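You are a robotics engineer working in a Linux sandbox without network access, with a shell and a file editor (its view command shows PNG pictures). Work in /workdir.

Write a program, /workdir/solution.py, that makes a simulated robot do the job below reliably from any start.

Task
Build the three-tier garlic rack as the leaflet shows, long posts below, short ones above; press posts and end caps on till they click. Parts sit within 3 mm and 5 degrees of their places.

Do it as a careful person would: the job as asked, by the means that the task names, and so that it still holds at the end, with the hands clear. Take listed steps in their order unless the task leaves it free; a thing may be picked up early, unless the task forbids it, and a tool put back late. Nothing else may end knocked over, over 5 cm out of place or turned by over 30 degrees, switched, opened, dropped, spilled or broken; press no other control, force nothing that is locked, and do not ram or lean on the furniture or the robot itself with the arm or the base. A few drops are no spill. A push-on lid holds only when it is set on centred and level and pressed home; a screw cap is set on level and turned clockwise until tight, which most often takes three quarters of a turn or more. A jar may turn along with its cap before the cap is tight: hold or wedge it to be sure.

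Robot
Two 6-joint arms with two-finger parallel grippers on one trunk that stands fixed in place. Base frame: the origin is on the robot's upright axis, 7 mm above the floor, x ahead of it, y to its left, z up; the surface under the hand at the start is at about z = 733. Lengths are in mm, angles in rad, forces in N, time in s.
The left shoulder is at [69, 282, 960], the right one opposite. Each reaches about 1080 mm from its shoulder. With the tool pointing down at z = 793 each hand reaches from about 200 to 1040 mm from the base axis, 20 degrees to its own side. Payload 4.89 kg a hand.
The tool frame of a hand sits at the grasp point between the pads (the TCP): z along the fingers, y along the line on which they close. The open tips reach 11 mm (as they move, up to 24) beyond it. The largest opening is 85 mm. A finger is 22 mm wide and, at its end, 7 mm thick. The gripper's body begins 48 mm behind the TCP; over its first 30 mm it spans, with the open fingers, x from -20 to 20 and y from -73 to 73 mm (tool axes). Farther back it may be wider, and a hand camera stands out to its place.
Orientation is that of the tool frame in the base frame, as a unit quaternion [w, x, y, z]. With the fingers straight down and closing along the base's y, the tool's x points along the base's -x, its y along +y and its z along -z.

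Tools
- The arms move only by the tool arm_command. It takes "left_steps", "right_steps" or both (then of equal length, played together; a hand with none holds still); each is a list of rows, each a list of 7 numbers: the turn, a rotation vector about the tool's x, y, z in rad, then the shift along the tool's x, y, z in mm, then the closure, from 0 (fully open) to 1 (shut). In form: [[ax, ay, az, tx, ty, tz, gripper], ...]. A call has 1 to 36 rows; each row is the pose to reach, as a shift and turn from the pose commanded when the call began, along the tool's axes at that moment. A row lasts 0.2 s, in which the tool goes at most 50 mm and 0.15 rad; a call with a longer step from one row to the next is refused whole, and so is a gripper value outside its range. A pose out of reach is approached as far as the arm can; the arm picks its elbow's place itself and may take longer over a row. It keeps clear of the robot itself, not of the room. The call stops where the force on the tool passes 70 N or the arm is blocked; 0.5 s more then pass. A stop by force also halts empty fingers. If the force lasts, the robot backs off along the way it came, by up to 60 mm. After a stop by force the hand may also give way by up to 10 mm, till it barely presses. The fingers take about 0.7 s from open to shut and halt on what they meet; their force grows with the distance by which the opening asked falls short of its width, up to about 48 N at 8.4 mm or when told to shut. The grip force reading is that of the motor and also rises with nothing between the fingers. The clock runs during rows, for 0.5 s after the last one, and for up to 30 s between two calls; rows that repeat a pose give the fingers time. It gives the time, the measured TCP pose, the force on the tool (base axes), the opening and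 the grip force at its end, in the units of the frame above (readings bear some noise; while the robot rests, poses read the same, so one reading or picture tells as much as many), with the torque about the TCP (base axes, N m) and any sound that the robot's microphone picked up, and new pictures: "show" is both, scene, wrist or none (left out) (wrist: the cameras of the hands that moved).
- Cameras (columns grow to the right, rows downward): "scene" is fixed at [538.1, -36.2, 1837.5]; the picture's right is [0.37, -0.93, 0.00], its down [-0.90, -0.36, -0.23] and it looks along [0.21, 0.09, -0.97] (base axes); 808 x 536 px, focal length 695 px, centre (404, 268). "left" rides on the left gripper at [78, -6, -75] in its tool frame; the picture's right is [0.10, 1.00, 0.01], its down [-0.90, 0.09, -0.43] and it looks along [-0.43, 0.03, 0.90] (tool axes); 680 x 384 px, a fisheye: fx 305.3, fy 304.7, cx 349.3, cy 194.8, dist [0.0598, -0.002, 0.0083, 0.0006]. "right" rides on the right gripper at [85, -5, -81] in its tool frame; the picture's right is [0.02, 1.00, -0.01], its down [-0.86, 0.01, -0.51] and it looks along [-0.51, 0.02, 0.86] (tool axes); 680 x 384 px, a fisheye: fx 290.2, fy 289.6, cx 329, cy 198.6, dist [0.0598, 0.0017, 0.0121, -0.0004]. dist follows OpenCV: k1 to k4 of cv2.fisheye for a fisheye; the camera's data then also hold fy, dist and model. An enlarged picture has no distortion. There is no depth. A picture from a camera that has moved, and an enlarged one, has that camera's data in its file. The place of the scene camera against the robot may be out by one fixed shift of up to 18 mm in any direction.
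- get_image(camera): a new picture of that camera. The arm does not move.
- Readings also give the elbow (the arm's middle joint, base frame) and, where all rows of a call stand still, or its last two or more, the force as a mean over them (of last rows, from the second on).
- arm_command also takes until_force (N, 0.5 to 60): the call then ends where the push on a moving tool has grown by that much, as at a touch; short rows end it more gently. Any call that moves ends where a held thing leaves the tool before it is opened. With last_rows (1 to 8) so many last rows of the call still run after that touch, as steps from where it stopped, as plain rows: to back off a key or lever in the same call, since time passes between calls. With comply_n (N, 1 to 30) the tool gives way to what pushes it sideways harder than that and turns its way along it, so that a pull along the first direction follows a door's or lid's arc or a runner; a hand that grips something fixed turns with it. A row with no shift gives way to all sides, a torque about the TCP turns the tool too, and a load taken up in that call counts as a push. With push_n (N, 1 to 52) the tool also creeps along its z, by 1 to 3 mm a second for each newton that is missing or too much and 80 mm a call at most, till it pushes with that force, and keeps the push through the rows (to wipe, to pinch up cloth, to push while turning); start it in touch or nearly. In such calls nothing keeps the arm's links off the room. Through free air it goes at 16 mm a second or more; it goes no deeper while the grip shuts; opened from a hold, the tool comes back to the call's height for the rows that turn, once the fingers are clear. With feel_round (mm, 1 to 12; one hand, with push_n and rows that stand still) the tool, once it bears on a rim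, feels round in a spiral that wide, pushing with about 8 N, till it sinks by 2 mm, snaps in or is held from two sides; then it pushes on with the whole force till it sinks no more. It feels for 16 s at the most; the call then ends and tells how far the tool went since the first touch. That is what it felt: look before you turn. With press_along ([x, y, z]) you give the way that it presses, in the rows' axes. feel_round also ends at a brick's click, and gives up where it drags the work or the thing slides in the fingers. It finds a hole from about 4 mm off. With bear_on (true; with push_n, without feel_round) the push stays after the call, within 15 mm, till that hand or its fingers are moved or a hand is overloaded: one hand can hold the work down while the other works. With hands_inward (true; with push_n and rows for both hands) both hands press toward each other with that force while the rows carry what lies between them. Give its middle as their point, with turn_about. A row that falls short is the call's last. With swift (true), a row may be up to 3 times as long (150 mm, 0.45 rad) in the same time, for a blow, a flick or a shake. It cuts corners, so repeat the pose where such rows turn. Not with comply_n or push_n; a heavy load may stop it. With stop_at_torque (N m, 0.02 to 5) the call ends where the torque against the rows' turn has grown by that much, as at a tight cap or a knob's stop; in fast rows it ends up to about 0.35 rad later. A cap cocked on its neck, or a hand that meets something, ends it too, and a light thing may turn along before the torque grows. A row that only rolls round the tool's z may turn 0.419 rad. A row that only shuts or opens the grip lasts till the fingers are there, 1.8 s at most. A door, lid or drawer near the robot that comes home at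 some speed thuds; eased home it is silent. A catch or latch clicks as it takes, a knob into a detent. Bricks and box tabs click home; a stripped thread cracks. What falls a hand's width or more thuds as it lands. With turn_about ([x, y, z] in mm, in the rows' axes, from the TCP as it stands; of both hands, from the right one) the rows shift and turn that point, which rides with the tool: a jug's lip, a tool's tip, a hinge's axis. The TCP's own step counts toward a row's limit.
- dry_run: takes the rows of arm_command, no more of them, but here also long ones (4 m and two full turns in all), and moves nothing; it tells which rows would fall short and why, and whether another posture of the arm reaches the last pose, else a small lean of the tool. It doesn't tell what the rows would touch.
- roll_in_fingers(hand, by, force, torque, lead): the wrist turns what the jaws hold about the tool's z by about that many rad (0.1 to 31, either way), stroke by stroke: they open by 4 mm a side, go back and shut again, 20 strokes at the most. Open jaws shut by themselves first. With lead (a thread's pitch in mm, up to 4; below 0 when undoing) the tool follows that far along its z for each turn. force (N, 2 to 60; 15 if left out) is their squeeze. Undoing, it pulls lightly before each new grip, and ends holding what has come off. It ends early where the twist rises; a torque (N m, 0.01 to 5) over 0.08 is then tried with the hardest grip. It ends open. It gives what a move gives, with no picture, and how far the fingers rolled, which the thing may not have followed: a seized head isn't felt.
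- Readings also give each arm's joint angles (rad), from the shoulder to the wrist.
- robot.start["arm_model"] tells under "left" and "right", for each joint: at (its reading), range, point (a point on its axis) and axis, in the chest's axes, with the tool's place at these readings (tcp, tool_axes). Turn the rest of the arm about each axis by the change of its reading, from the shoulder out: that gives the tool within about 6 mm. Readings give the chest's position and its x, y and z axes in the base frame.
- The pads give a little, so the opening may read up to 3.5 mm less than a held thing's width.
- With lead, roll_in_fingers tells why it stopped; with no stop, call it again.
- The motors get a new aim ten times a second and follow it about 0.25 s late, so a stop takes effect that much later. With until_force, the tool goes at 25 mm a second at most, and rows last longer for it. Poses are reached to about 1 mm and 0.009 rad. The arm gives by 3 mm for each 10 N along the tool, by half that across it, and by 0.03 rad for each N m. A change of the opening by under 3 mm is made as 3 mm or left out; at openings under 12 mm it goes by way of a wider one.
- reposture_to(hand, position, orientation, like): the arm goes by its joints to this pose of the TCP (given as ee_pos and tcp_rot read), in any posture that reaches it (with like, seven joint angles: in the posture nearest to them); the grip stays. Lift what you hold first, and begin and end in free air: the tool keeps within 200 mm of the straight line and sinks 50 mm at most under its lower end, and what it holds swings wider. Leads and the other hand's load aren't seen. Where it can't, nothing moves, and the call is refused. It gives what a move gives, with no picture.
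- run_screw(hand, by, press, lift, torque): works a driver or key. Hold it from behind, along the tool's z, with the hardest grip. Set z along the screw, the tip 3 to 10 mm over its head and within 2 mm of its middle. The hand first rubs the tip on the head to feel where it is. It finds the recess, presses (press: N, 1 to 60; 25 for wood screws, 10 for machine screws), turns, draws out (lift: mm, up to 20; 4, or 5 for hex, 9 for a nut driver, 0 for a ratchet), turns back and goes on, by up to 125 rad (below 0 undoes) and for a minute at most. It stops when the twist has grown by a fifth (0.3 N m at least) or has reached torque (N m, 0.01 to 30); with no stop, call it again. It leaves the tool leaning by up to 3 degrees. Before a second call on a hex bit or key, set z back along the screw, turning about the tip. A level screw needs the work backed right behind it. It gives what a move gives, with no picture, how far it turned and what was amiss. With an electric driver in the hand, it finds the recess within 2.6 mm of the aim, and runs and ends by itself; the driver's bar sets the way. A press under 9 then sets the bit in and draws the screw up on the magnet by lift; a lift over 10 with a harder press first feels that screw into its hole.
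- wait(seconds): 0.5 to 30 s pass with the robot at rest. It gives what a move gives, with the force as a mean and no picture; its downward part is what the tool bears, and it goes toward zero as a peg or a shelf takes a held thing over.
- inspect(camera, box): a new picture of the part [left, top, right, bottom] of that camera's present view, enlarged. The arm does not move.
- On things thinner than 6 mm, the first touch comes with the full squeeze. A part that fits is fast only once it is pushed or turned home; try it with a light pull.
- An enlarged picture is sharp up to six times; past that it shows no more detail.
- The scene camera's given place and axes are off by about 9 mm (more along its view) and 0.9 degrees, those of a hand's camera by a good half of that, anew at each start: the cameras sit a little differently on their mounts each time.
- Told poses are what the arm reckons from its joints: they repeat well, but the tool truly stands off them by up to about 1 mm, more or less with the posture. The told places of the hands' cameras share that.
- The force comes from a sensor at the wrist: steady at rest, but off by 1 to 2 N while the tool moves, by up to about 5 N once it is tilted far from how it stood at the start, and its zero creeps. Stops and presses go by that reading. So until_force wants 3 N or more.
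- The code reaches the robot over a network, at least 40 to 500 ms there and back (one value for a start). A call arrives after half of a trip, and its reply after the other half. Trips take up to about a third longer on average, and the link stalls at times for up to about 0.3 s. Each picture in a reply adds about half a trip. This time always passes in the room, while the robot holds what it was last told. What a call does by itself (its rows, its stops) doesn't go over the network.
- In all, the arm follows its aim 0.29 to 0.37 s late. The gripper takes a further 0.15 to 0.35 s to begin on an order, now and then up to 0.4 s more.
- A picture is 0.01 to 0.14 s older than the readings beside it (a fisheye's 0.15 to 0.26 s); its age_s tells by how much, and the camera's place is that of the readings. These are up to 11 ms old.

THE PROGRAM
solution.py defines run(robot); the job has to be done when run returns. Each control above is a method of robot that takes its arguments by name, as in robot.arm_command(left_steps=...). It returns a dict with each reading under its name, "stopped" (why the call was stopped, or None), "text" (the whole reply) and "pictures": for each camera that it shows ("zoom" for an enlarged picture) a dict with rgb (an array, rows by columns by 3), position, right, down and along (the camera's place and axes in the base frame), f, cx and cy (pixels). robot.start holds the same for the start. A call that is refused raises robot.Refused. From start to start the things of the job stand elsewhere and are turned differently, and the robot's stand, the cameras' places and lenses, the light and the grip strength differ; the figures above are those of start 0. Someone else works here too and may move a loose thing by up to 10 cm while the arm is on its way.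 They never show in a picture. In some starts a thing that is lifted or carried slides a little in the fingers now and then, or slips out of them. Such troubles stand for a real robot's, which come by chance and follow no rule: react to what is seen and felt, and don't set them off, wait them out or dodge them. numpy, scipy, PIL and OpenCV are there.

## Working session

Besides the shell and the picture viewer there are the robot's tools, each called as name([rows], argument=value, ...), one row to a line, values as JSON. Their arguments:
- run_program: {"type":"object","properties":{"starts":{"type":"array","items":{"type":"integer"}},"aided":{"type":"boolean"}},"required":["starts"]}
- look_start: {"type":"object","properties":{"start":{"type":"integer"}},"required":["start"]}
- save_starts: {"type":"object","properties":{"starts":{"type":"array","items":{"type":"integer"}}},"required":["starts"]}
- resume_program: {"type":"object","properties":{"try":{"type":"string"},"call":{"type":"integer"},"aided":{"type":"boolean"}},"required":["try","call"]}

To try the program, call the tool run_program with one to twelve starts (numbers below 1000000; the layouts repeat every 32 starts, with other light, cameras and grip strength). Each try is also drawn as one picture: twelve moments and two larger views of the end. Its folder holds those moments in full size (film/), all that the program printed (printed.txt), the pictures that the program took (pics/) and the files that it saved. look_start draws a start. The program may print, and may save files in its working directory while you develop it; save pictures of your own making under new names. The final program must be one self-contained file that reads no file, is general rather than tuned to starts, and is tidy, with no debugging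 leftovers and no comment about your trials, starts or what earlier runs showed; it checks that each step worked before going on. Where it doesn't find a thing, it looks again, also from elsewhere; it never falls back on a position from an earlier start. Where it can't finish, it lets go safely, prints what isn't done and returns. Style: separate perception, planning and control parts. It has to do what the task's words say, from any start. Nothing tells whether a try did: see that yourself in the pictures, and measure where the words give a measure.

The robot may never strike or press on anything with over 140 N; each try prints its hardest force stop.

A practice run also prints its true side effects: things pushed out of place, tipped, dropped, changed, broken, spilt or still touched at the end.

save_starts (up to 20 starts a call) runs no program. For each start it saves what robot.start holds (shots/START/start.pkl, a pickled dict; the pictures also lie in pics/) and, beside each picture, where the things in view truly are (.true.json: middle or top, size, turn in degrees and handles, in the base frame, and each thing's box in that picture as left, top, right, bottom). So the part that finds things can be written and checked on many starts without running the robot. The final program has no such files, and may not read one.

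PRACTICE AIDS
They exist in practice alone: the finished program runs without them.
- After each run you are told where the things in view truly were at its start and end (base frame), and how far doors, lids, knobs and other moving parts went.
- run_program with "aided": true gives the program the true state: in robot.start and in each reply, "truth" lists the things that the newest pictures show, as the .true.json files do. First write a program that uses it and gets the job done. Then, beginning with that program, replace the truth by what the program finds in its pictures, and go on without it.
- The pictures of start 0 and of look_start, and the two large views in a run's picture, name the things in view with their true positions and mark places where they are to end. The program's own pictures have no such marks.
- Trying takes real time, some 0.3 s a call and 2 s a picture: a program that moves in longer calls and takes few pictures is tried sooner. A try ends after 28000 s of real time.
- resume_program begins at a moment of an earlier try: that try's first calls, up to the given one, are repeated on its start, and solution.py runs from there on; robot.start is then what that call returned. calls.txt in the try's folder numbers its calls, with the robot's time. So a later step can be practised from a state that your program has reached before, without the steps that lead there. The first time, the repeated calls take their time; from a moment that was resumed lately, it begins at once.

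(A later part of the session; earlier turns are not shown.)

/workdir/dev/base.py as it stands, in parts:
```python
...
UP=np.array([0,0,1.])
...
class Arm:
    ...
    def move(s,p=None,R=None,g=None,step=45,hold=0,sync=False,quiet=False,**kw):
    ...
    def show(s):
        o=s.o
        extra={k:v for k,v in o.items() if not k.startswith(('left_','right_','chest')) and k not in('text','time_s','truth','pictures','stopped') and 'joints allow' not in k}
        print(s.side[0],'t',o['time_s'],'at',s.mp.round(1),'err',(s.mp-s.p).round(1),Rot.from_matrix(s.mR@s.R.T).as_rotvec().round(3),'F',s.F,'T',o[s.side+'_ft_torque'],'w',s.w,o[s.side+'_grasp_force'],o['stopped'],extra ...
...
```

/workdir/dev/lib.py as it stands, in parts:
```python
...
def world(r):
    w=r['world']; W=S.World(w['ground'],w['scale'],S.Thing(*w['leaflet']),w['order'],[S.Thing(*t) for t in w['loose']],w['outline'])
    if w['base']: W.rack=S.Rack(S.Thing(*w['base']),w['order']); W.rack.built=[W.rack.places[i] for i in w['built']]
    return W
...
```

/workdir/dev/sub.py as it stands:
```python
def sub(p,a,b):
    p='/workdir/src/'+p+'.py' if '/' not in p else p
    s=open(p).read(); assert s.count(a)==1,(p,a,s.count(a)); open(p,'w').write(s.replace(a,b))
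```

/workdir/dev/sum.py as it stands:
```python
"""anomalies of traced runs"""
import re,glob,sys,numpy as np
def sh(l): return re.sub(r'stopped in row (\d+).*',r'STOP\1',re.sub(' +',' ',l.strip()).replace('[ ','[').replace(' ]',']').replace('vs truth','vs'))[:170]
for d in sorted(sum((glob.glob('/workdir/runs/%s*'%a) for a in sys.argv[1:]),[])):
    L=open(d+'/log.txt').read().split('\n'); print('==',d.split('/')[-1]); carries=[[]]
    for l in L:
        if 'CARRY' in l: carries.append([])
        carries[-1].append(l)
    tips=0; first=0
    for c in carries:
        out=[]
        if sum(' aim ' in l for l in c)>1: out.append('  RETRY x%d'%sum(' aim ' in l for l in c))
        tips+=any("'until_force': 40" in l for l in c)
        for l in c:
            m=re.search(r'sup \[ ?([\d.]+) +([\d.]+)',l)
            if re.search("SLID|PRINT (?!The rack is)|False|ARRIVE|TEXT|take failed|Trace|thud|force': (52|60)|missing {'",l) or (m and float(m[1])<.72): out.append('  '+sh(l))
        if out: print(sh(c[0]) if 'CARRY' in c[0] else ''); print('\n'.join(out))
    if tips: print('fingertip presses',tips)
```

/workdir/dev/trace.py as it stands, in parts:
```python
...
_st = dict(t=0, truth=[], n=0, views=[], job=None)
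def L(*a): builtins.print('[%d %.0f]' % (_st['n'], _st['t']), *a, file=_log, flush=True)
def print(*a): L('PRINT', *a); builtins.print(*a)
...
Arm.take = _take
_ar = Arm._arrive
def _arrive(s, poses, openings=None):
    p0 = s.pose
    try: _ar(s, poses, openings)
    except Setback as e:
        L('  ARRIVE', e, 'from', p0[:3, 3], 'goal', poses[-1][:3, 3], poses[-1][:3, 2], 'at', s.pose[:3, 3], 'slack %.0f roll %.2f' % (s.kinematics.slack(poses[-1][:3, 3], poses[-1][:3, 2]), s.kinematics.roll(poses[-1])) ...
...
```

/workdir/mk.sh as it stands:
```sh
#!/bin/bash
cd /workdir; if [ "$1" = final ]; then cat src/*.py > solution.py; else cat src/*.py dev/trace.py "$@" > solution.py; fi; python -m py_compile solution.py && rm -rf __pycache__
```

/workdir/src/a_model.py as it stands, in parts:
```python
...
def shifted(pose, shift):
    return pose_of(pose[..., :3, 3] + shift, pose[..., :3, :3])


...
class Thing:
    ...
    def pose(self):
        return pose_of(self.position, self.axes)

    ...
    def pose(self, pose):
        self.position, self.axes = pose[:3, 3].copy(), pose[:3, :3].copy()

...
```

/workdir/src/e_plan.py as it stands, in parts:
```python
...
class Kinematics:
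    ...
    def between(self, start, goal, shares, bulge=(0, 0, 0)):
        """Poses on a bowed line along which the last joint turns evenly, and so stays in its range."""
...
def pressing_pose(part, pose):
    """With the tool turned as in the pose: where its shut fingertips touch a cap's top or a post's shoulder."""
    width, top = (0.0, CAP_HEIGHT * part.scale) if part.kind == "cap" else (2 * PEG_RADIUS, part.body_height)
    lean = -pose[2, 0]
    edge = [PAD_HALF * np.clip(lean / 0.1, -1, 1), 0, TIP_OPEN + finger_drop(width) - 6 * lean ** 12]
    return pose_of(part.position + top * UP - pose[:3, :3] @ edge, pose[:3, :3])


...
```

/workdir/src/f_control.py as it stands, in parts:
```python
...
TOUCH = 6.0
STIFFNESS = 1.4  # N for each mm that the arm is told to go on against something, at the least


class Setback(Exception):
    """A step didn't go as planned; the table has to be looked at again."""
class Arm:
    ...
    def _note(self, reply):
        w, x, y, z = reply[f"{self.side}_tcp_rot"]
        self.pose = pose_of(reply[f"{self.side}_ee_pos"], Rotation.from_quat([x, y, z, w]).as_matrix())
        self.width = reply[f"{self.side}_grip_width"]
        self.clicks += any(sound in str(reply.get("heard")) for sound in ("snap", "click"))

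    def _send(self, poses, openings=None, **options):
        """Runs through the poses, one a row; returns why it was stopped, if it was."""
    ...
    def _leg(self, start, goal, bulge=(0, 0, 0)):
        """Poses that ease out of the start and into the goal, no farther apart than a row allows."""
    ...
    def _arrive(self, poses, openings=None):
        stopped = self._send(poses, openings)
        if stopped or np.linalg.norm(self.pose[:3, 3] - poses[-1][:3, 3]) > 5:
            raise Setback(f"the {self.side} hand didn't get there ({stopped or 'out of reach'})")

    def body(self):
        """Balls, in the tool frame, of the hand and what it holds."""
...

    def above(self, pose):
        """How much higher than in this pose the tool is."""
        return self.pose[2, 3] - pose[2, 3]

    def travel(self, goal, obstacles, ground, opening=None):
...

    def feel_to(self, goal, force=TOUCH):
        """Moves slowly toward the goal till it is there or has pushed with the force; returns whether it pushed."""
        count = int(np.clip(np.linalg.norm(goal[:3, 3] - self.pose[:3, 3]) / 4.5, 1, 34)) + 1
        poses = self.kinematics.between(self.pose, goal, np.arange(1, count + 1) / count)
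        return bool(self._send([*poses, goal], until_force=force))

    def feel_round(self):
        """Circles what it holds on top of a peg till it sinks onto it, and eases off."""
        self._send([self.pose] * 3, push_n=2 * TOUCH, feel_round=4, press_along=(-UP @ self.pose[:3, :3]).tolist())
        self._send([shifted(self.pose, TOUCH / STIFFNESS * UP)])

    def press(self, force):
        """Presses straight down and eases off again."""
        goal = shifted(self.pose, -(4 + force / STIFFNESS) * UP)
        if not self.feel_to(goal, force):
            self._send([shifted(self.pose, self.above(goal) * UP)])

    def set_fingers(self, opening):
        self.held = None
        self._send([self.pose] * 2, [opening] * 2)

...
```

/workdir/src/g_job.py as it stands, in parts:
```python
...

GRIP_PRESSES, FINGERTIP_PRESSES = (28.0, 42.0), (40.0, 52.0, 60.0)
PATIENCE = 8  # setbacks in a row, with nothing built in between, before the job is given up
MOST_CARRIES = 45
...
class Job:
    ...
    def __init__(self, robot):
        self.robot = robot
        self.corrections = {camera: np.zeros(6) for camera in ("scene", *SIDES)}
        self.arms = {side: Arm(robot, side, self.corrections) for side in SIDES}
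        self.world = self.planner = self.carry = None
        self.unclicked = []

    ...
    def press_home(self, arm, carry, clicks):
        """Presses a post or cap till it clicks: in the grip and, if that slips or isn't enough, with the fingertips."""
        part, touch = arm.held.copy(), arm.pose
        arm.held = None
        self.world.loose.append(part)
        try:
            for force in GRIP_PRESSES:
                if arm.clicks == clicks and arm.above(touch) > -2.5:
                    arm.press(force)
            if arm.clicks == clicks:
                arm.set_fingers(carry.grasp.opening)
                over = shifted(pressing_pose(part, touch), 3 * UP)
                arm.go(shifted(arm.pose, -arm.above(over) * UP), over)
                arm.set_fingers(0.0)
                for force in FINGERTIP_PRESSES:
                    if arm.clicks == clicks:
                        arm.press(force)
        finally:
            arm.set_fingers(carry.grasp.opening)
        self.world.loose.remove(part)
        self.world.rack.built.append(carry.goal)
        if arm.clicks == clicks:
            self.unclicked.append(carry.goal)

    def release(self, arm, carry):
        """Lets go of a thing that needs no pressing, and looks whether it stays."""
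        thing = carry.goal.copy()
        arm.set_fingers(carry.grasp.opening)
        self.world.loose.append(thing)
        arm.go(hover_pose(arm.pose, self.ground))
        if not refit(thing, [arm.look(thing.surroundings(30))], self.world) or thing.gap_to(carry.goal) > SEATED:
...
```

resume_program(try="012_start138", call=76, aided=true)

```text
start 138: the program ran to its end; ended at 205 s after 6 calls; force stops 0; side effects: rack long3 is still touched; picture: runs/013_start138/film.png
truly, at the start (base frame, mm): green basket middle [882.0, -53.0, 756.0], turned 176.0 degrees; red basket middle [858.0, 306.0, 756.0], turned -70.0 degrees; yellow basket middle [795.0, -319.0, 756.0], turned 176.0 degrees; long post middle [828.0, 93.0, 776.0], turned -4.0 degrees; long post middle [835.0, -153.0, 776.0], turned -18.0 degrees; long post middle [941.0, 150.0, 776.0], turned -49.0 degrees; long post middle [693.0, -195.0, 776.0], turned -56.0 degrees; short post middle [676.0, -115.0, 764.0], turned 3.0 degrees; short post middle [800.0, 174.0, 764.0], turned 4.0 degrees; short post middle [985.0, -141.0, 764.0], turned -1.0 degrees; short post middle [855.0, 69.0, 764.0], turned -5.0 degrees; end cap middle [725.0, 133.0, 741.0], turned -24.0 degrees; end cap middle [704.0, 7.0, 741.0], turned 32.0 degrees; end cap middle [798.0, -197.0, 741.0], turned -95.0 degrees; end cap middle [730.0, -136.0, 741.0], turned 49.0 degrees
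truly, at the end (base frame, mm): green basket middle [887.0, -51.0, 756.0], turned 176.0 degrees; red basket middle [858.0, 306.0, 756.0], turned -70.0 degrees; yellow basket middle [795.0, -319.0, 756.0], turned 176.0 degrees; long post middle [814.0, 10.0, 815.0], turned 8.0 degrees; long post middle [960.0, -113.0, 815.0], turned -23.0 degrees; long post middle [967.0, 0.0, 815.0], turned -52.0 degrees; long post middle [806.0, -102.0, 815.0], turned -60.0 degrees; short post middle [676.0, -115.0, 764.0], turned 3.0 degrees; short post middle [800.0, 174.0, 764.0], turned 4.0 degrees; short post middle [735.0, -65.0, 764.0], turned 46.0 degrees; short post middle [855.0, 69.0, 764.0], turned -5.0 degrees; end cap middle [725.0, 133.0, 741.0], turned -24.0 degrees; end cap middle [704.0, 7.0, 741.0], turned 32.0 degrees; end cap middle [798.0, -197.0, 741.0], turned -95.0 degrees; end cap middle [730.0, -136.0, 741.0], turned 49.0 degrees
 0.0, 1.0], [-0.0121, 0.9999, 0.0], [0.0, 0.0, 0.0], [-0.0121, 0.9999, 0.0], [0.0121, -0.9999, 0.0], [-0.9999, -0.0121, 0.0016], [-0.0016, -0.0004, -1.0]], 'slides': [False, False, False, False, False, False, False], 'tcp': [573.4, -279.9, 77.4], 'tool_axes': [[-1.0, 0.0012, 0.0016], [0.0012, 1.0, -0.0004], [-0.0016, -0.0004, -1.0]]}}}
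r t 197.3 at [ 805.1 -102.6  840.9] err [ 0.8  1.3 -0.1] [ 0.003 -0.008 -0.   ] F [ 0.8  1.1 10.5] T [-0.01, -0.06, 0.03] w 18.0 74.9 None 
   q [0.236, 0.895, 0.0, 1.051, 1.953, 1.567, 0.042] [0.4, 0.49, 8.84]
r t 198.8 at [ 805.3 -102.6  840.8] err [ 1.   1.3 -0.2] [ 0.001 -0.006 -0.   ] F [-1.2 -0.1 20.2] T [-0.08, 0.1, 0.03] w 18.0 75.1 None 
   q [0.236, 0.899, 0.0, 1.045, 1.95, 1.569, 0.042] [-1.1, 0.29, 17.71]
r t 200.4 at [ 805.6 -102.7  840.8] err [ 1.3  1.2 -0.2] [ 0.003 -0.006 -0.   ] F [-3.6  0.5 29.2] T [-0.04, 0.25, 0.02] w 18.0 74.7 None 
   q [0.234, 0.899, 0.0, 1.044, 1.95, 1.567, 0.04] [-3.21, 0.31, 27.23]
r t 202.1 at [ 805.4 -102.7  840.7] err [ 1.1  1.2 -0.3] [ 0.003 -0.008 -0.   ] F [-4.7  0.  39.8] T [-0.09, 0.29, 0.02] w 18.0 74.8 None 
   q [0.234, 0.899, 0.0, 1.047, 1.955, 1.567, 0.042] [-5.14, -0.44, 37.79]
r t 203.6 at [ 805.4 -102.8  840.6] err [ 1.1  1.1 -0.4] [ 0.003 -0.01  -0.   ] F [-5.4 -0.5 45.2] T [-0.09, 0.33, 0.02] w 18.0 74.6 None 
   q [0.236, 0.899, 0.0, 1.047, 1.957, 1.567, 0.042] [-5.68, -0.81, 44.32]
r t 205.2 at [ 805.4 -102.7  839.6] err [ 1.1  1.2 -1.4] [ 0.004 -0.018 -0.   ] F [-8.9 -1.2 51.6] T [-0.13, 0.2, 0.02] w 18.0 74.1 None {'heard': 'snap'}
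   q [0.236, 0.897, 0.0, 1.054, 1.969, 1.571, 0.042] [-7.68, -0.96, 50.05]
time_s: 205.2
left_ee_pos: [477.4, 519.2, 1081.4]
left_tcp_rot: [0.001, 0.002, 1.0, -0.001]
left_force: [-0.1, -0.2, 0.3]
left_mean force: [-0.14, -0.09, 0.25]
left_ft_torque: [0.0, -0.03, 0.0]
left_grip_width: 34.5
left_grasp_force: 0.1
left_joint angles: [-0.55, -0.187, 0.0, 1.897, 1.71, 1.569, -0.553]
left_elbow: [-3.9, 373.1, 1377.9]
right_ee_pos: [805.4, -102.7, 839.6]
right_tcp_rot: [0.009, -0.097, 0.995, 0.002]
right_force: [-8.9, -1.2, 51.6]
right_mean force: [-7.68, -0.96, 50.05]
right_ft_torque: [-0.13, 0.2, 0.02]
right_grip_width: 18.0
right_grasp_force: 74.1
right_joint angles: [0.236, 0.897, 0.0, 1.054, 1.969, 1.571, 0.042]
right_elbow: [382.1, -336.0, 1224.9]
right joints allow a turn about the tool's z of: [2.967, -2.967]
chest position: [-1.5, 0.0, 960.1]
chest axes: [[1.0, 0.0, 0.0016], [0.0, 1.0, -0.0001], [-0.0016, 0.0001, 1.0]]
heard: snap
```

```bash
cd /workdir && sed -i "s/and k not in('text','time_s','truth','pictures','stopped')/and k not in('text','time_s','truth','pictures','stopped','arm_model')/" dev/base.py && cat > dev/exp.py <<'EOF'
def run(robot):
    a=Arm(robot,'right'); a.show()
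    for d in (10,10,5,5,4,4,4):
        o=a.move(a.p-d*UP,step=5,hold=1)
        if o.get('heard') or a.F[2]>60: break
    robot.wait(seconds=2); a.move(a.p)
EOF
cat dev/base.py dev/exp.py > solution.py
```

```text
(no output)
```

resume_program(try="012_start138", call=76)

```text
start 138: the program ran to its end; ended at 205 s after 6 calls; force stops 0; side effects: rack long3 is still touched; picture: runs/014_start138/film.png
truly, at the start (base frame, mm): green basket middle [882.0, -53.0, 756.0], turned 176.0 degrees; red basket middle [858.0, 306.0, 756.0], turned -70.0 degrees; yellow basket middle [795.0, -319.0, 756.0], turned 176.0 degrees; long post middle [828.0, 93.0, 776.0], turned -4.0 degrees; long post middle [835.0, -153.0, 776.0], turned -18.0 degrees; long post middle [941.0, 150.0, 776.0], turned -49.0 degrees; long post middle [693.0, -195.0, 776.0], turned -56.0 degrees; short post middle [676.0, -115.0, 764.0], turned 3.0 degrees; short post middle [800.0, 174.0, 764.0], turned 4.0 degrees; short post middle [985.0, -141.0, 764.0], turned -1.0 degrees; short post middle [855.0, 69.0, 764.0], turned -5.0 degrees; end cap middle [725.0, 133.0, 741.0], turned -24.0 degrees; end cap middle [704.0, 7.0, 741.0], turned 32.0 degrees; end cap middle [798.0, -197.0, 741.0], turned -95.0 degrees; end cap middle [730.0, -136.0, 741.0], turned 49.0 degrees
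truly, at the end (base frame, mm): green basket middle [887.0, -51.0, 756.0], turned 176.0 degrees; red basket middle [858.0, 306.0, 756.0], turned -70.0 degrees; yellow basket middle [795.0, -319.0, 756.0], turned 176.0 degrees; long post middle [814.0, 10.0, 815.0], turned 8.0 degrees; long post middle [960.0, -112.0, 815.0], turned -23.0 degrees; long post middle [967.0, 0.0, 815.0], turned -52.0 degrees; long post middle [806.0, -102.0, 815.0], turned -60.0 degrees; short post middle [676.0, -115.0, 764.0], turned 3.0 degrees; short post middle [800.0, 174.0, 764.0], turned 4.0 degrees; short post middle [735.0, -65.0, 764.0], turned 46.0 degrees; short post middle [855.0, 69.0, 764.0], turned -5.0 degrees; end cap middle [725.0, 133.0, 741.0], turned -24.0 degrees; end cap middle [704.0, 7.0, 741.0], turned 32.0 degrees; end cap middle [798.0, -197.0, 741.0], turned -95.0 degrees; end cap middle [730.0, -136.0, 741.0], turned 49.0 degrees
r t 195.7 at [ 804.3 -103.9  841. ] err [0. 0. 0.] [0. 0. 0.] F [-0.1  0.3  0.5] T [-0.03, -0.01, 0.0] w 18.0 74.5 stopped in row 6 (right hand): the force on the tool changed by as much as was asked; the commanded pose now lies on the row's line, as far along as the tool got {'stopped in row 6 (right hand)': "the force on the tool changed by as much as was asked; the commanded pose now lies on the row's line, as far along as the tool got"}
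r t 197.1 at [ 805.1 -102.8  840.8] err [0.8 1.1 9.8] [ 0.003 -0.008 -0.   ] F [-0.3  0.4 17.8] T [-0.01, 0.01, 0.01] w 18.0 74.5 None 
r t 198.5 at [ 805.5 -103.   840.7] err [ 1.2  0.9 19.7] [ 0.002 -0.004 -0.   ] F [-5.1 -0.1 36.6] T [-0.08, 0.36, 0.02] w 18.0 75.1 None 
r t 199.7 at [ 805.5 -102.7  840.6] err [ 1.2  1.2 24.6] [ 0.001 -0.01  -0.   ] F [-5.4 -2.  45.3] T [-0.16, 0.32, 0.02] w 18.0 74.4 None 
r t 200.9 at [ 805.3 -102.9  839.7] err [ 1.   1.  28.7] [ 0.004 -0.016 -0.   ] F [-8.5 -1.5 53.1] T [-0.14, 0.29, 0.03] w 18.0 75.2 None {'heard': 'snap'}
r t 204.5 at [ 805.4 -102.9  839.7] err [ 1.1  1.  28.7] [ 0.002 -0.016 -0.   ] F [-7.9 -1.8 52.7] T [-0.11, 0.32, 0.04] w 18.0 74.4 None
```

resume_program(try="012_start138", call=81)

```text
start 138: the program ran to its end; ended at 214 s after 6 calls; force stops 0; side effects: rack long3 is still touched; picture: runs/015_start138/film.png
truly, at the start (base frame, mm): green basket middle [882.0, -53.0, 756.0], turned 176.0 degrees; red basket middle [858.0, 306.0, 756.0], turned -70.0 degrees; yellow basket middle [795.0, -319.0, 756.0], turned 176.0 degrees; long post middle [828.0, 93.0, 776.0], turned -4.0 degrees; long post middle [835.0, -153.0, 776.0], turned -18.0 degrees; long post middle [941.0, 150.0, 776.0], turned -49.0 degrees; long post middle [693.0, -195.0, 776.0], turned -56.0 degrees; short post middle [676.0, -115.0, 764.0], turned 3.0 degrees; short post middle [800.0, 174.0, 764.0], turned 4.0 degrees; short post middle [985.0, -141.0, 764.0], turned -1.0 degrees; short post middle [855.0, 69.0, 764.0], turned -5.0 degrees; end cap middle [725.0, 133.0, 741.0], turned -24.0 degrees; end cap middle [704.0, 7.0, 741.0], turned 32.0 degrees; end cap middle [798.0, -197.0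, 741.0], turned -95.0 degrees; end cap middle [730.0, -136.0, 741.0], turned 49.0 degrees
truly, at the end (base frame, mm): green basket middle [887.0, -51.0, 756.0], turned 176.0 degrees; red basket middle [858.0, 306.0, 756.0], turned -70.0 degrees; yellow basket middle [795.0, -319.0, 756.0], turned 176.0 degrees; long post middle [814.0, 10.0, 815.0], turned 8.0 degrees; long post middle [960.0, -113.0, 815.0], turned -23.0 degrees; long post middle [968.0, -1.0, 815.0], turned -52.0 degrees; long post middle [807.0, -102.0, 815.0], turned -61.0 degrees; short post middle [676.0, -115.0, 764.0], turned 3.0 degrees; short post middle [800.0, 174.0, 764.0], turned 4.0 degrees; short post middle [735.0, -65.0, 764.0], turned 46.0 degrees; short post middle [855.0, 69.0, 764.0], turned -5.0 degrees; end cap middle [725.0, 133.0, 741.0], turned -24.0 degrees; end cap middle [704.0, 7.0, 741.0], turned 32.0 degrees; end cap middle [798.0, -197.0, 741.0], turned -95.0 degrees; end cap middle [730.0, -136.0, 741.0], turned 49.0 degrees
r t 204.8 at [ 804.3 -103.9  877.7] err [0. 0. 0.] [0. 0. 0.] F [ 0.2  0.6 -0.6] T [-0.11, 0.0, 0.01] w 7.2 74.7 None 
r t 206.2 at [ 805.1 -103.6  877.6] err [0.8 0.3 9.9] [ 0.    -0.004 -0.   ] F [-1.2  0.4 17.4] T [-0.16, 0.15, 0.03] w 7.2 74.8 None 
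r t 207.6 at [ 806.5 -102.7  877.1] err [ 2.2  1.2 19.4] [ 0.001 -0.014 -0.   ] F [-1.1 -0.2 34.7] T [-0.09, 0.08, 0.0] w 7.2 75.0 None 
r t 208.8 at [ 807.7 -103.   876.8] err [ 3.4  0.9 24.1] [ 0.006 -0.02  -0.   ] F [ 0.6 -0.5 41.1] T [0.04, 0.08, 0.03] w 7.2 74.1 None 
r t 210.0 at [ 805.8 -102.9  875.2] err [ 1.5  1.  27.5] [ 0.004 -0.02  -0.   ] F [-6.4 -1.6 49.2] T [-0.08, 0.15, 0.02] w 7.2 74.6 None {'heard': 'snap'}
r t 213.6 at [ 805.9 -102.9  875.2] err [ 1.6  1.  27.5] [ 0.004 -0.02  -0.   ] F [-6.5 -1.5 49. ] T [-0.09, 0.1, 0.03] w 7.2 74.4 None
```

```bash
cd /workdir/dev && cat sub.py
python - <<'EOF'
from sub import sub
sub('f_control','''STIFFNESS = 1.4  # N for each mm that the arm is told to go on against something, at the least
''','''PRESSES = (20.0, 32.0, 43.0, 53.0, 60.0)
STIFFNESS = 2.1  # N for each mm that the arm is told to go on against something
''')
sub('f_control','''        self.width = reply[f"{self.side}_grip_width"]
''','''        self.width, self.force = reply[f"{self.side}_grip_width"], np.array(reply[f"{self.side}_force"])
''')
sub('f_control','''        stopped = self._send(poses, openings)
        if stopped or np.linalg.norm(self.pose[:3, 3] - poses[-1][:3, 3]) > 5:
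''','''        stopped = self._send(poses, openings)
        if not stopped and 3 < np.linalg.norm(self.offset(poses[-1])) < 25:
            stopped = self._send(self._leg(self.pose, poses[-1]) + poses[-1:])
        if stopped or np.linalg.norm(self.offset(poses[-1])) > 5:
''')
sub('f_control','''    def above(self, pose):
        """How much higher than in this pose the tool is."""
        return self.pose[2, 3] - pose[2, 3]
''','''    def offset(self, pose):
        """Where the tool is, from where it would be in this pose."""
        return self.pose[:3, 3] - pose[:3, 3]

    def above(self, pose):
        return self.offset(pose)[2]
''')
sub('f_control','''    def feel_to(self, goal, force=TOUCH):
        """Moves slowly toward the goal till it is there or has pushed with the force; returns whether it pushed."""
        count = int(np.clip(np.linalg.norm(goal[:3, 3] - self.pose[:3, 3]) / 4.5, 1, 34)) + 1
        poses = self.kinematics.between(self.pose, goal, np.arange(1, count + 1) / count)
        return bool(self._send([*poses, goal], until_force=force))
''','''    def feel_to(self, goal):
        """Moves slowly toward the goal till it is there or touches something; returns whether it touched."""
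        count = int(np.clip(np.linalg.norm(self.offset(goal)) / 4.5, 1, 34)) + 1
        poses = self.kinematics.between(self.pose, goal, np.arange(1, count + 1) / count)
        return bool(self._send([*poses, goal], until_force=TOUCH))
''')
sub('f_control','''        self._send([shifted(self.pose, TOUCH / STIFFNESS * UP)])

    def press(self, force):
        """Presses straight down and eases off again."""
        goal = shifted(self.pose, -(4 + force / STIFFNESS) * UP)
        if not self.feel_to(goal, force):
            self._send([shifted(self.pose, self.above(goal) * UP)])
''','''        self._nudge(max(self.force[2] - 2, 0) / STIFFNESS * UP)

    def _nudge(self, shift):
        return self._send([shifted(self.pose, share * shift) for share in (1 / 3, 2 / 3, 1, 1)])

    def press(self, give):
        """Presses straight down, ever harder, till something clicks or the hand has sunk this far; then eases off."""
        start, rest, clicks, total = self.pose, self.force, self.clicks, np.zeros(3)
        for force in PRESSES:
            bend = self.offset(start) - (self.force - rest) / STIFFNESS
            shift = -np.append(np.clip(bend[:2], -1.5, 1.5), (force - self.force[2]) / STIFFNESS)
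            if self._nudge(shift):
                return
            total += shift
            if self.clicks > clicks or self.above(start) < -give:
                break
        self._nudge(self.above(start) * UP - total)
''')
sub('g_job','''GRIP_PRESSES, FINGERTIP_PRESSES = (28.0, 42.0), (40.0, 52.0, 60.0)
''','')
sub('g_job','''        try:
            for force in GRIP_PRESSES:
                if arm.clicks == clicks and arm.above(touch) > -2.5:
                    arm.press(force)
            if arm.clicks == clicks:
                arm.set_fingers(carry.grasp.opening)
                over = shifted(pressing_pose(part, touch), 3 * UP)
                arm.go(shifted(arm.pose, -arm.above(over) * UP), over)
                arm.set_fingers(0.0)
                for force in FINGERTIP_PRESSES:
                    if arm.clicks == clicks:
                        arm.press(force)
        finally:
            arm.set_fingers(carry.grasp.opening)
        self.world.loose.remove(part)
        self.world.rack.built.append(carry.goal)
        if arm.clicks == clicks:
            self.unclicked.append(carry.goal)
''','''        try:
            if arm.clicks == clicks:
                arm.press(give=2.5)
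            if arm.clicks == clicks:
                arm.set_fingers(carry.grasp.opening)
                over = shifted(pressing_pose(part, touch), 3 * UP)
                arm.go(shifted(arm.pose, -arm.above(over) * UP))
                arm.go(over)
                arm.set_fingers(0.0)
                arm.press(give=9)
        finally:
            arm.set_fingers(carry.grasp.opening)
        if arm.clicks > clicks:
            self.unclicked.discard(carry.goal)
        elif carry.goal not in self.unclicked:
            self.unclicked.add(carry.goal)
            raise Setback(f"the {part.name} didn't click")
        self.world.loose.remove(part)
        self.world.rack.built.append(carry.goal)
        arm.go(shifted(arm.pose, 2 * PEG_HEIGHT * UP))
''')
sub('g_job','self.unclicked = []','self.unclicked = set()')
s=open('trace.py').read()
s=s.replace('''_ar = Arm._arrive''','''_nu = Arm._nudge
def _nudge(s, shift):
    r = _nu(s, shift); L('    nudge', shift.round(1), s.pose[:3, 3], 'F', s.force, 'w', s.width); return r
Arm._nudge = _nudge
_pr = Arm.press
def _press(s, give):
    L('  PRESS', 'tips' if give > 5 else 'grip'); return _pr(s, give)
Arm.press = _press
_ar = Arm._arrive''')
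s=s.replace('''    try: _ar(s, poses, openings)
''','''    n0 = _st['n']
    try:
        _ar(s, poses, openings)
''')
open('trace.py','w').write(s)
s=open('sum.py').read()
s=s.replace('''"'until_force': 40" in l''','''"PRESS tips" in l''')
s=s.replace("    if tips: print('fingertip presses',tips)","""    F=[[float(x) for x in m[1].split()] for m in (re.search(r'nudge.* F \\[(.*?)\\]',l) for l in L) if m]
    if F: F=np.array(F); print('  tips',tips,'maxF %.0f lat %.1f'%(F[:,2].max(),np.hypot(F[:,0],F[:,1]).max()),'minF %.0f'%F[:,2].min())""")
open('sum.py','w').write(s)
EOF
cd .. && ./mk.sh && python -c "import solution" ; rm -f log.txt; cat dev/mc.py dev/stuck.py dev/simplan.py; grep -v " ok" dev/mc.txt | head -20
```

```text
def sub(p,a,b):
    p='/workdir/src/'+p+'.py' if '/' not in p else p
    s=open(p).read(); assert s.count(a)==1,(p,a,s.count(a)); open(p,'w').write(s.replace(a,b))
"""planner Monte Carlo: the target of a random carry is moved or dropped"""
from simplan import *
def trial(s,w0,arms,rng,mode,show=False):
    w=S.World(w0.ground,w0.scale,w0.leaflet,w0.order,[t.copy() for t in w0.loose],w0.outline); P=S.Planner(arms,w)
    w.rack=S.Rack(w0.rack.base,w.order); when=rng.integers(0,14); last=None; n=0; what=''; out=[]
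    while n<40:
        for seat in w.rack.open_places():
            b=w.basket(seat.colour) if seat.kind=='basket' else None
            if b and b.gap_to(seat)<=S.SEATED: w.loose.remove(b); w.rack.built.append(seat)
        if not w.rack.open_places(): return True,what,out
        c=P.next_carry(last); n+=1
        if not c: 
            pickle.dump((w,arms),open(f'/tmp/stuck_{s}_{mode}_{when}.pkl','wb')); return False,what+f' [{s}_{mode}_{when}] STUCK '+w.rack.open_places()[0].name,out
        if n-1==when:
            t=c.thing; oth=S.solids([x for x in w.things if x is not t],w.ground)
            for _ in range(500):
                d=S.yawed(rng.uniform(0,7))[:,0]*(rng.uniform(40,100) if mode=='move' else rng.uniform(0,70)); h=rng.uniform(0,7)
                if mode=='move' or t.kind=='basket': u=t.copy(S.pose_of(d,np.eye(3)))
                elif t.kind=='cap' and rng.random()<.3: u=S.Thing('cap',[*(t.middle+d)[:2],w.ground+S.CAP_HEIGHT*w.scale],S.turn([np.pi,0,0]),w.scale)
                else: u=S.lying_part(t.kind,t.middle+d,h,w.ground,w.scale)
                if S.clearance(*u.balls(),oth)>(4 if mode=='move' else 0) and w.inset(u.middle)>-60: break
            t.pose=u.pose; what='%s %s ax %s gap %.0f'%(t.name,t.middle.round(),t.axis.round(1),S.clearance(*u.balls(),oth)); continue
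        w.loose.remove(c.thing); seat=c.goal in w.rack.places and c.thing.kind!='basket'
        (w.rack.built if seat else w.loose).append(c.goal if seat else c.goal.copy()); last=c.side
        out.append('%s%s%s%d/%.1f'%('' if c.goal in w.rack.places else '*',c.thing.name[0],c.side[0].upper(),round(np.degrees(np.arccos(min(1,-c.place[2,2])))),c.cost))
    return False,what+' LOOP',out
if __name__=='__main__':
  for s in map(int,sys.argv[1:]):
    w0,arms=world_of(s); w0.rack=S.Planner(arms,w0).choose_site(); rng=np.random.default_rng(s)
    for mode in ['move']*2+['drop']*3:
        ok,what,out=trial(s,w0,arms,rng,mode); print('ok' if ok else 'BAD',s,mode,what,' '.join(out[-6:]) if not ok else len(out),flush=True)
from lib import *
ims=[];lab=[]
def top(w,hi=None):
    im=np.full((600,600,3),90,np.uint8); P=lambda p:(int(300-(p[1]-w.rack.base.position[1])),int(1180-p[0]))
    for t in w.things:
        if t.kind=='leaflet': cv2.polylines(im,[np.array([P(p) for p in t.to_world([[0,-212,0],[0,212,0]])])],0,(255,255,255),2); continue
        col={'green':(0,160,0),'red':(0,0,200),'yellow':(0,200,220),'white':(255,255,255) if t.upright else (255,120,255)}[t.colour]
        for c,r in zip(*t.balls()): cv2.circle(im,P(c),int(r),col,-1)
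        if t.kind!='basket': cv2.putText(im,t.kind[0],P(t.middle+[-4,4,0]),0,.4,(0,0,0))
    return im
for f in sorted(glob.glob('/tmp/stuck_*')):
    w,arms=pickle.load(open(f,'rb')); P=S.Planner(arms,w); n=w.rack.open_places()[0].name; t=[t for t in w.loose if t.name==n][0]
    t0=time.time(); c=P.next_carry(None)
    print(f[11:-4],'grasp now %.1f, w/o loose %.1f, alone %.1f'%tuple(S.cost_of(P._carry(t,t,x)) for x in (w.things,w.rack.built+[w.leaflet],[w.leaflet])),c and (c.thing.name,c.thing.middle.round(),c.goal.middle.round(),c.goal.axis.round(1),round(c.cost,1)),'%.1fs'%(time.time()-t0))
    ims.append(top(w)); lab.append(f[11:-4])
tile(ims,5,380,labels=lab)
from lib import *
from truth import *
import sys
def world_of(s):
    T=truth(s); d=load(s); things=from_truth(T); sc=things[0].scale; z=things[0].position[2]
    v=S.View('scene',d['pictures']['scene'],np.zeros(6))
    B=[t for t in things if t.kind=='basket']
    bb=[b.copy() for b in B]; a=S.Adjustment(bb,[v],np.full(7,1e-5),calibrate=True); a.spread[a.slots['world']]=1e-5; a.run(55).run(5)
    for t in T:
        if t['name']!='leaflet' and t['tilt']>30:
            c=[S.lying_part(t['name'],t['centre'],h,z,sc) for h in np.radians(np.arange(0,360,7.5))]
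            sco=[S.Outline(p,v).best_shift(2)[1] for p in c]; things.append(c[int(np.argmax(sco))])
    sheet,order=S.read_leaflet(v,z,B)
    pts=np.vstack([t.balls()[0][:,:2] for t in things])
    w=S.World(z,sc,sheet,order,things,S.ConvexHull(pts).equations)
    arms={}
    for a in S.SIDES:
        p=d['pictures'][a]; q=d[a+'_tcp_rot']; tool=S.pose_of(d[a+'_ee_pos'],S.Rotation.from_quat([*q[1:],q[0]]).as_matrix())
        arms[a]=S.Kinematics(d['arm_model'][a],np.array(d['chest position']),np.linalg.inv(tool)@S.pose_of(p['position'],np.column_stack([p['right'],p['down'],p['along']])))
    return w,arms
def sim(s,verbose=False,jitter=None):
    w,arms=world_of(s); P=S.Planner(arms,w); t0=time.time()
    w.rack=P.choose_site(); g=[t for t in w.loose if t.colour==w.order[0]][0]; t1=time.time()
    out=['%d site %s->%s'%(s,g.position[:2].round(),w.rack.base.position[:2].round())]
    if np.allclose(g.pose,w.rack.base.pose): w.loose.remove(g); w.rack.built.append(w.rack.base)
    at={a:S.park_pose(arms[a]) for a in arms}; last=None; n=0
    while w.rack.open_places() and n<40:
        if jitter: jitter(w,n)
        c=P.next_carry(last); n+=1
        if not c: out.append('STUCK '+w.rack.open_places()[0].name); break
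        k=arms[c.side]; seat=c.goal in w.rack.places; flag=''
        if last and last!=c.side:
            if not S.find_route(arms[last],at[last],S.park_pose(arms[last]),arms[last].hand_balls(36),S.solids(w.things,w.ground),w.ground): flag+='!P'
            at[last]=S.park_pose(arms[last])
        if not S.find_route(k,at[c.side],c.pick,k.hand_balls(c.grasp.opening),S.solids(w.things,w.ground),w.ground): flag+='!A'
        w.loose.remove(c.thing); hb=k.hand_balls(c.grasp.width); tb=c.thing.balls()
        body=np.vstack([hb[0],S.placed(np.linalg.inv(c.pick),tb[0])]),np.append(hb[1],tb[1])
        if not S.find_route(k,c.pick,c.place,body,S.solids(w.things,w.ground),w.ground): flag+='!C'
        (w.rack.built if seat else w.loose).append(c.goal); at[c.side]=c.place; last=c.side
        out.append('%s%s%s%d/%.1f%s'%('' if seat else '*',c.thing.name[0],c.side[0].upper(),round(np.degrees(np.arccos(min(1,-c.place[2,2])))),c.cost,flag))
    print(' '.join(out),'n=%d t=%.0f+%.0f'%(n,t1-t0,time.time()-t1),flush=True)
if __name__=='__main__':
    for s in map(int,sys.argv[1:]): sim(s)
ok 0 move cap [671. 162. 743.] ax [0. 0. 1.] gap 30 14
ok 0 move short post [847.  39. 766.] ax [0. 0. 1.] gap 18 14
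ok 0 drop cap [594. -42. 743.] ax [ 0. -0. -1.] gap 30 15
ok 0 drop cap [623. -56. 743.] ax [ 0. -0. -1.] gap 30 15
BAD 0 drop long post [738.  40. 743.] ax [-0. -1.  0.] gap 1 [0_drop_1] STUCK long post lL20/0.1 lL0/0.0 lR0/0.0
ok 1 move short post [747. 167. 784.] ax [0. 0. 1.] gap 30 14
ok 1 move short post [ 564. -136.  784.] ax [0. 0. 1.] gap 30 14
ok 1 drop long post [921.  93. 760.] ax [ 0.5 -0.8  0. ] gap 12 15
ok 1 drop short post [ 737. -194.  760.] ax [ 0.7 -0.7  0. ] gap 30 14
ok 1 drop long post [ 834. -184.  760.] ax [-0.9  0.3  0. ] gap 22 14
ok 2 move cap [639. 202. 742.] ax [0. 0. 1.] gap 30 15
ok 2 move long post [ 819. -194.  781.] ax [0. 0. 1.] gap 30 15
ok 2 drop cap [668.  94. 742.] ax [ 0. -0. -1.] gap 30 16
BAD 2 drop long post [808. 278. 742.] ax [-1.   0.2  0. ] gap 7 [2_drop_0] STUCK long post lR10/0.0 lR0/0.0 lL0/0.0
BAD 2 drop long post [902. -99. 742.] ax [-0.9  0.4  0. ] gap 17 [2_drop_3] STUCK long post lL30/0.3 lL0/0.0 lR10/0.0
ok 3 move short post [712. 458. 773.] ax [0. 0. 1.] gap 12 17
ok 3 move short post [830. 171. 773.] ax [0. 0. 1.] gap 30 17
ok 3 drop long post [851.  11. 747.] ax [-0.9  0.4  0. ] gap 20 18
ok 3 drop green basket [963.  76. 764.] ax [0. 0. 1.] gap 15 17
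ok 3 drop green basket [1008.   98.  764.] ax [0. 0. 1.] gap 20 17
```

run_program(starts=[138,145,2,30], aided=true)

```text
start 138: the program ran to its end; ended at 574 s after 249 calls; force stops 0; side effects: none; picture: runs/016_start138/film.png
truly, at the start (base frame, mm): green basket middle [882.0, -53.0, 756.0], turned 176.0 degrees; red basket middle [858.0, 306.0, 756.0], turned -70.0 degrees; yellow basket middle [795.0, -319.0, 756.0], turned 176.0 degrees; long post middle [828.0, 93.0, 776.0], turned -4.0 degrees; long post middle [835.0, -153.0, 776.0], turned -18.0 degrees; long post middle [941.0, 150.0, 776.0], turned -49.0 degrees; long post middle [693.0, -195.0, 776.0], turned -56.0 degrees; short post middle [676.0, -115.0, 764.0], turned 3.0 degrees; short post middle [800.0, 174.0, 764.0], turned 4.0 degrees; short post middle [985.0, -141.0, 764.0], turned -1.0 degrees; short post middle [855.0, 69.0, 764.0], turned -5.0 degrees; end cap middle [725.0, 133.0, 741.0], turned -24.0 degrees; end cap middle [704.0, 7.0, 741.0], turned 32.0 degrees; end cap middle [798.0, -197.0, 741.0], turned -95.0 degrees; end cap middle [730.0, -136.0, 741.0], turned 49.0 degrees
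truly, at the end (base frame, mm): green basket middle [887.0, -52.0, 756.0], turned 176.0 degrees; red basket middle [887.0, -52.0, 875.0], turned -4.0 degrees; yellow basket middle [888.0, -52.0, 971.0], turned 176.0 degrees; long post middle [814.0, 10.0, 815.0], turned 8.0 degrees; long post middle [959.0, -114.0, 815.0], turned -23.0 degrees; long post middle [968.0, -2.0, 815.0], turned -54.0 degrees; long post middle [806.0, -102.0, 815.0], turned -60.0 degrees; short post middle [806.0, -103.0, 923.0], turned -1.0 degrees; short post middle [814.0, 10.0, 923.0], turned 1.0 degrees; short post middle [968.0, -1.0, 923.0], turned 66.0 degrees; end cap middle [960.0, -114.0, 996.0], turned -29.0 degrees; end cap middle [968.0, -2.0, 996.0], turned 28.0 degrees; end cap middle [807.0, -103.0, 996.0], turned -55.0 degrees; end cap middle [815.0, 10.0, 996.0], turned 29.0 degrees
The rack is built.

start 145: the program ran to its end; ended at 544 s after 226 calls; force stops 0; side effects: none; picture: runs/016_start145/film.png
truly, at the start (base frame, mm): green basket middle [922.0, -91.0, 770.0], turned 1.0 degrees; red basket middle [851.0, -433.0, 770.0], turned -175.0 degrees; yellow basket middle [881.0, 187.0, 770.0], turned 169.0 degrees; long post middle [722.0, 99.0, 792.0], turned 25.0 degrees; long post middle [785.0, -214.0, 792.0], turned -41.0 degrees; long post middle [745.0, -182.0, 792.0], turned 23.0 degrees; long post middle [951.0, 68.0, 792.0], turned -36.0 degrees; short post middle [791.0, 21.0, 779.0], turned -24.0 degrees; short post middle [744.0, -269.0, 779.0], turned 37.0 degrees; short post middle [766.0, -71.0, 779.0], turned 0.0 degrees; short post middle [867.0, -293.0, 753.0], turned -45.0 degrees; end cap middle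 [765.0, 69.0, 754.0], turned 175.0 degrees; end cap middle [756.0, -140.0, 754.0], turned 15.0 degrees; end cap middle [700.0, -164.0, 754.0], turned 140.0 degrees; end cap middle [688.0, -241.0, 754.0], turned 110.0 degrees
truly, at the end (base frame, mm): green basket middle [900.0, -149.0, 770.0], turned -90.0 degrees; red basket middle [901.0, -150.0, 899.0], turned -91.0 degrees; yellow basket middle [901.0, -150.0, 1002.0], turned 89.0 degrees; long post middle [961.0, -67.0, 834.0], turned 10.0 degrees; long post middle [839.0, -232.0, 834.0], turned -41.0 degrees; long post middle [961.0, -232.0, 834.0], turned 39.0 degrees; long post middle [840.0, -66.0, 834.0], turned -36.0 degrees; short post middle [839.0, -232.0, 950.0], turned -39.0 degrees; short post middle [841.0, -66.0, 950.0], turned 52.0 degrees; short post middle [961.0, -233.0, 950.0], turned -16.0 degrees; short post middle [962.0, -67.0, 950.0], turned 105.0 degrees; end cap middle [962.0, -68.0, 1029.0], turned 174.0 degrees; end cap middle [960.0, -234.0, 1029.0], turned 29.0 degrees; end cap middle [841.0, -66.0, 1029.0], turned 169.0 degrees; end cap middle [839.0, -232.0, 1029.0], turned 154.0 degrees
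The rack is built.

start 2: the program ran to its end; ended at 586 s after 254 calls; force stops 0; side effects: none; picture: runs/016_start2/film.png
truly, at the start (base frame, mm): green basket middle [867.0, 76.0, 759.0], turned 138.0 degrees; yellow basket middle [1043.0, -276.0, 759.0], turned 178.0 degrees; red basket middle [731.0, 456.0, 759.0], turned 92.0 degrees; long post middle [711.0, 183.0, 781.0], turned -17.0 degrees; long post middle [860.0, -121.0, 781.0], turned 47.0 degrees; long post middle [855.0, 273.0, 781.0], turned -10.0 degrees; long post middle [796.0, -94.0, 781.0], turned 34.0 degrees; short post middle [699.0, -85.0, 768.0], turned 2.0 degrees; short post middle [757.0, 226.0, 768.0], turned 46.0 degrees; short post middle [793.0, 252.0, 768.0], turned -30.0 degrees; short post middle [977.0, -109.0, 741.0], turned -163.0 degrees; end cap middle [683.0, 125.0, 742.0], turned 28.0 degrees; end cap middle [684.0, 51.0, 742.0], turned 23.0 degrees; end cap middle [707.0, -8.0, 742.0], turned 30.0 degrees; end cap middle [727.0, -47.0, 742.0], turned -2.0 degrees
truly, at the end (base frame, mm): green basket middle [869.0, 75.0, 759.0], turned 139.0 degrees; yellow basket middle [869.0, 74.0, 894.0], turned 139.0 degrees; red basket middle [870.0, 74.0, 1002.0], turned -41.0 degrees; long post middle [845.0, 180.0, 826.0], turned -13.0 degrees; long post middle [761.0, 84.0, 826.0], turned 67.0 degrees; long post middle [976.0, 65.0, 826.0], turned -21.0 degrees; long post middle [892.0, -31.0, 826.0], turned 38.0 degrees; short post middle [845.0, 180.0, 948.0], turned 21.0 degrees; short post middle [762.0, 84.0, 948.0], turned 35.0 degrees; short post middle [893.0, -31.0, 948.0], turned -86.0 degrees; short post middle [977.0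, 65.0, 948.0], turned 109.0 degrees; end cap middle [977.0, 65.0, 1030.0], turned 40.0 degrees; end cap middle [893.0, -32.0, 1030.0], turned 4.0 degrees; end cap middle [762.0, 83.0, 1030.0], turned 75.0 degrees; end cap middle [846.0, 179.0, 1030.0], turned -50.0 degrees
The rack is built.

start 30: the program ran to its end; ended at 666 s after 285 calls; force stops 0; side effects: none; picture: runs/016_start30/film.png
truly, at the start (base frame, mm): green basket middle [924.0, 51.0, 760.0], turned 6.0 degrees; yellow basket middle [881.0, 401.0, 760.0], turned 115.0 degrees; red basket middle [832.0, -267.0, 760.0], turned -113.0 degrees; long post middle [666.0, 220.0, 780.0], turned -12.0 degrees; long post middle [721.0, 161.0, 780.0], turned -17.0 degrees; long post middle [824.0, -135.0, 780.0], turned -26.0 degrees; long post middle [910.0, 223.0, 780.0], turned 6.0 degrees; short post middle [701.0, -100.0, 744.0], turned 119.0 degrees; short post middle [788.0, 195.0, 768.0], turned -5.0 degrees; short post middle [879.0, -112.0, 744.0], turned -171.0 degrees; short post middle [994.0, -90.0, 744.0], turned -91.0 degrees; end cap middle [779.0, 80.0, 745.0], turned -144.0 degrees; end cap middle [738.0, 225.0, 745.0], turned -104.0 degrees; end cap middle [683.0, 170.0, 745.0], turned -55.0 degrees; end cap middle [793.0, 5.0, 745.0], turned 32.0 degrees
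truly, at the end (base frame, mm): green basket middle [899.0, 49.0, 760.0], turned 90.0 degrees; yellow basket middle [900.0, 49.0, 880.0], turned 90.0 degrees; red basket middle [901.0, 49.0, 977.0], turned -90.0 degrees; long post middle [842.0, 127.0, 820.0], turned -23.0 degrees; long post middle [843.0, -29.0, 820.0], turned -26.0 degrees; long post middle [956.0, -28.0, 820.0], turned -25.0 degrees; long post middle [956.0, 127.0, 820.0], turned -9.0 degrees; short post middle [843.0, -29.0, 928.0], turned 105.0 degrees; short post middle [843.0, 127.0, 928.0], turned -20.0 degrees; short post middle [957.0, -29.0, 928.0], turned 120.0 degrees; short post middle [957.0, 127.0, 928.0], turned 156.0 degrees; end cap middle [957.0, 127.0, 1002.0], turned -159.0 degrees; end cap middle [844.0, 126.0, 1002.0], turned 75.0 degrees; end cap middle [844.0, -29.0, 1002.0], turned -25.0 degrees; end cap middle [958.0, -29.0, 1002.0], turned 44.0 degrees
Looking again: the cap slipped out of the fingers.
The rack is built.
```

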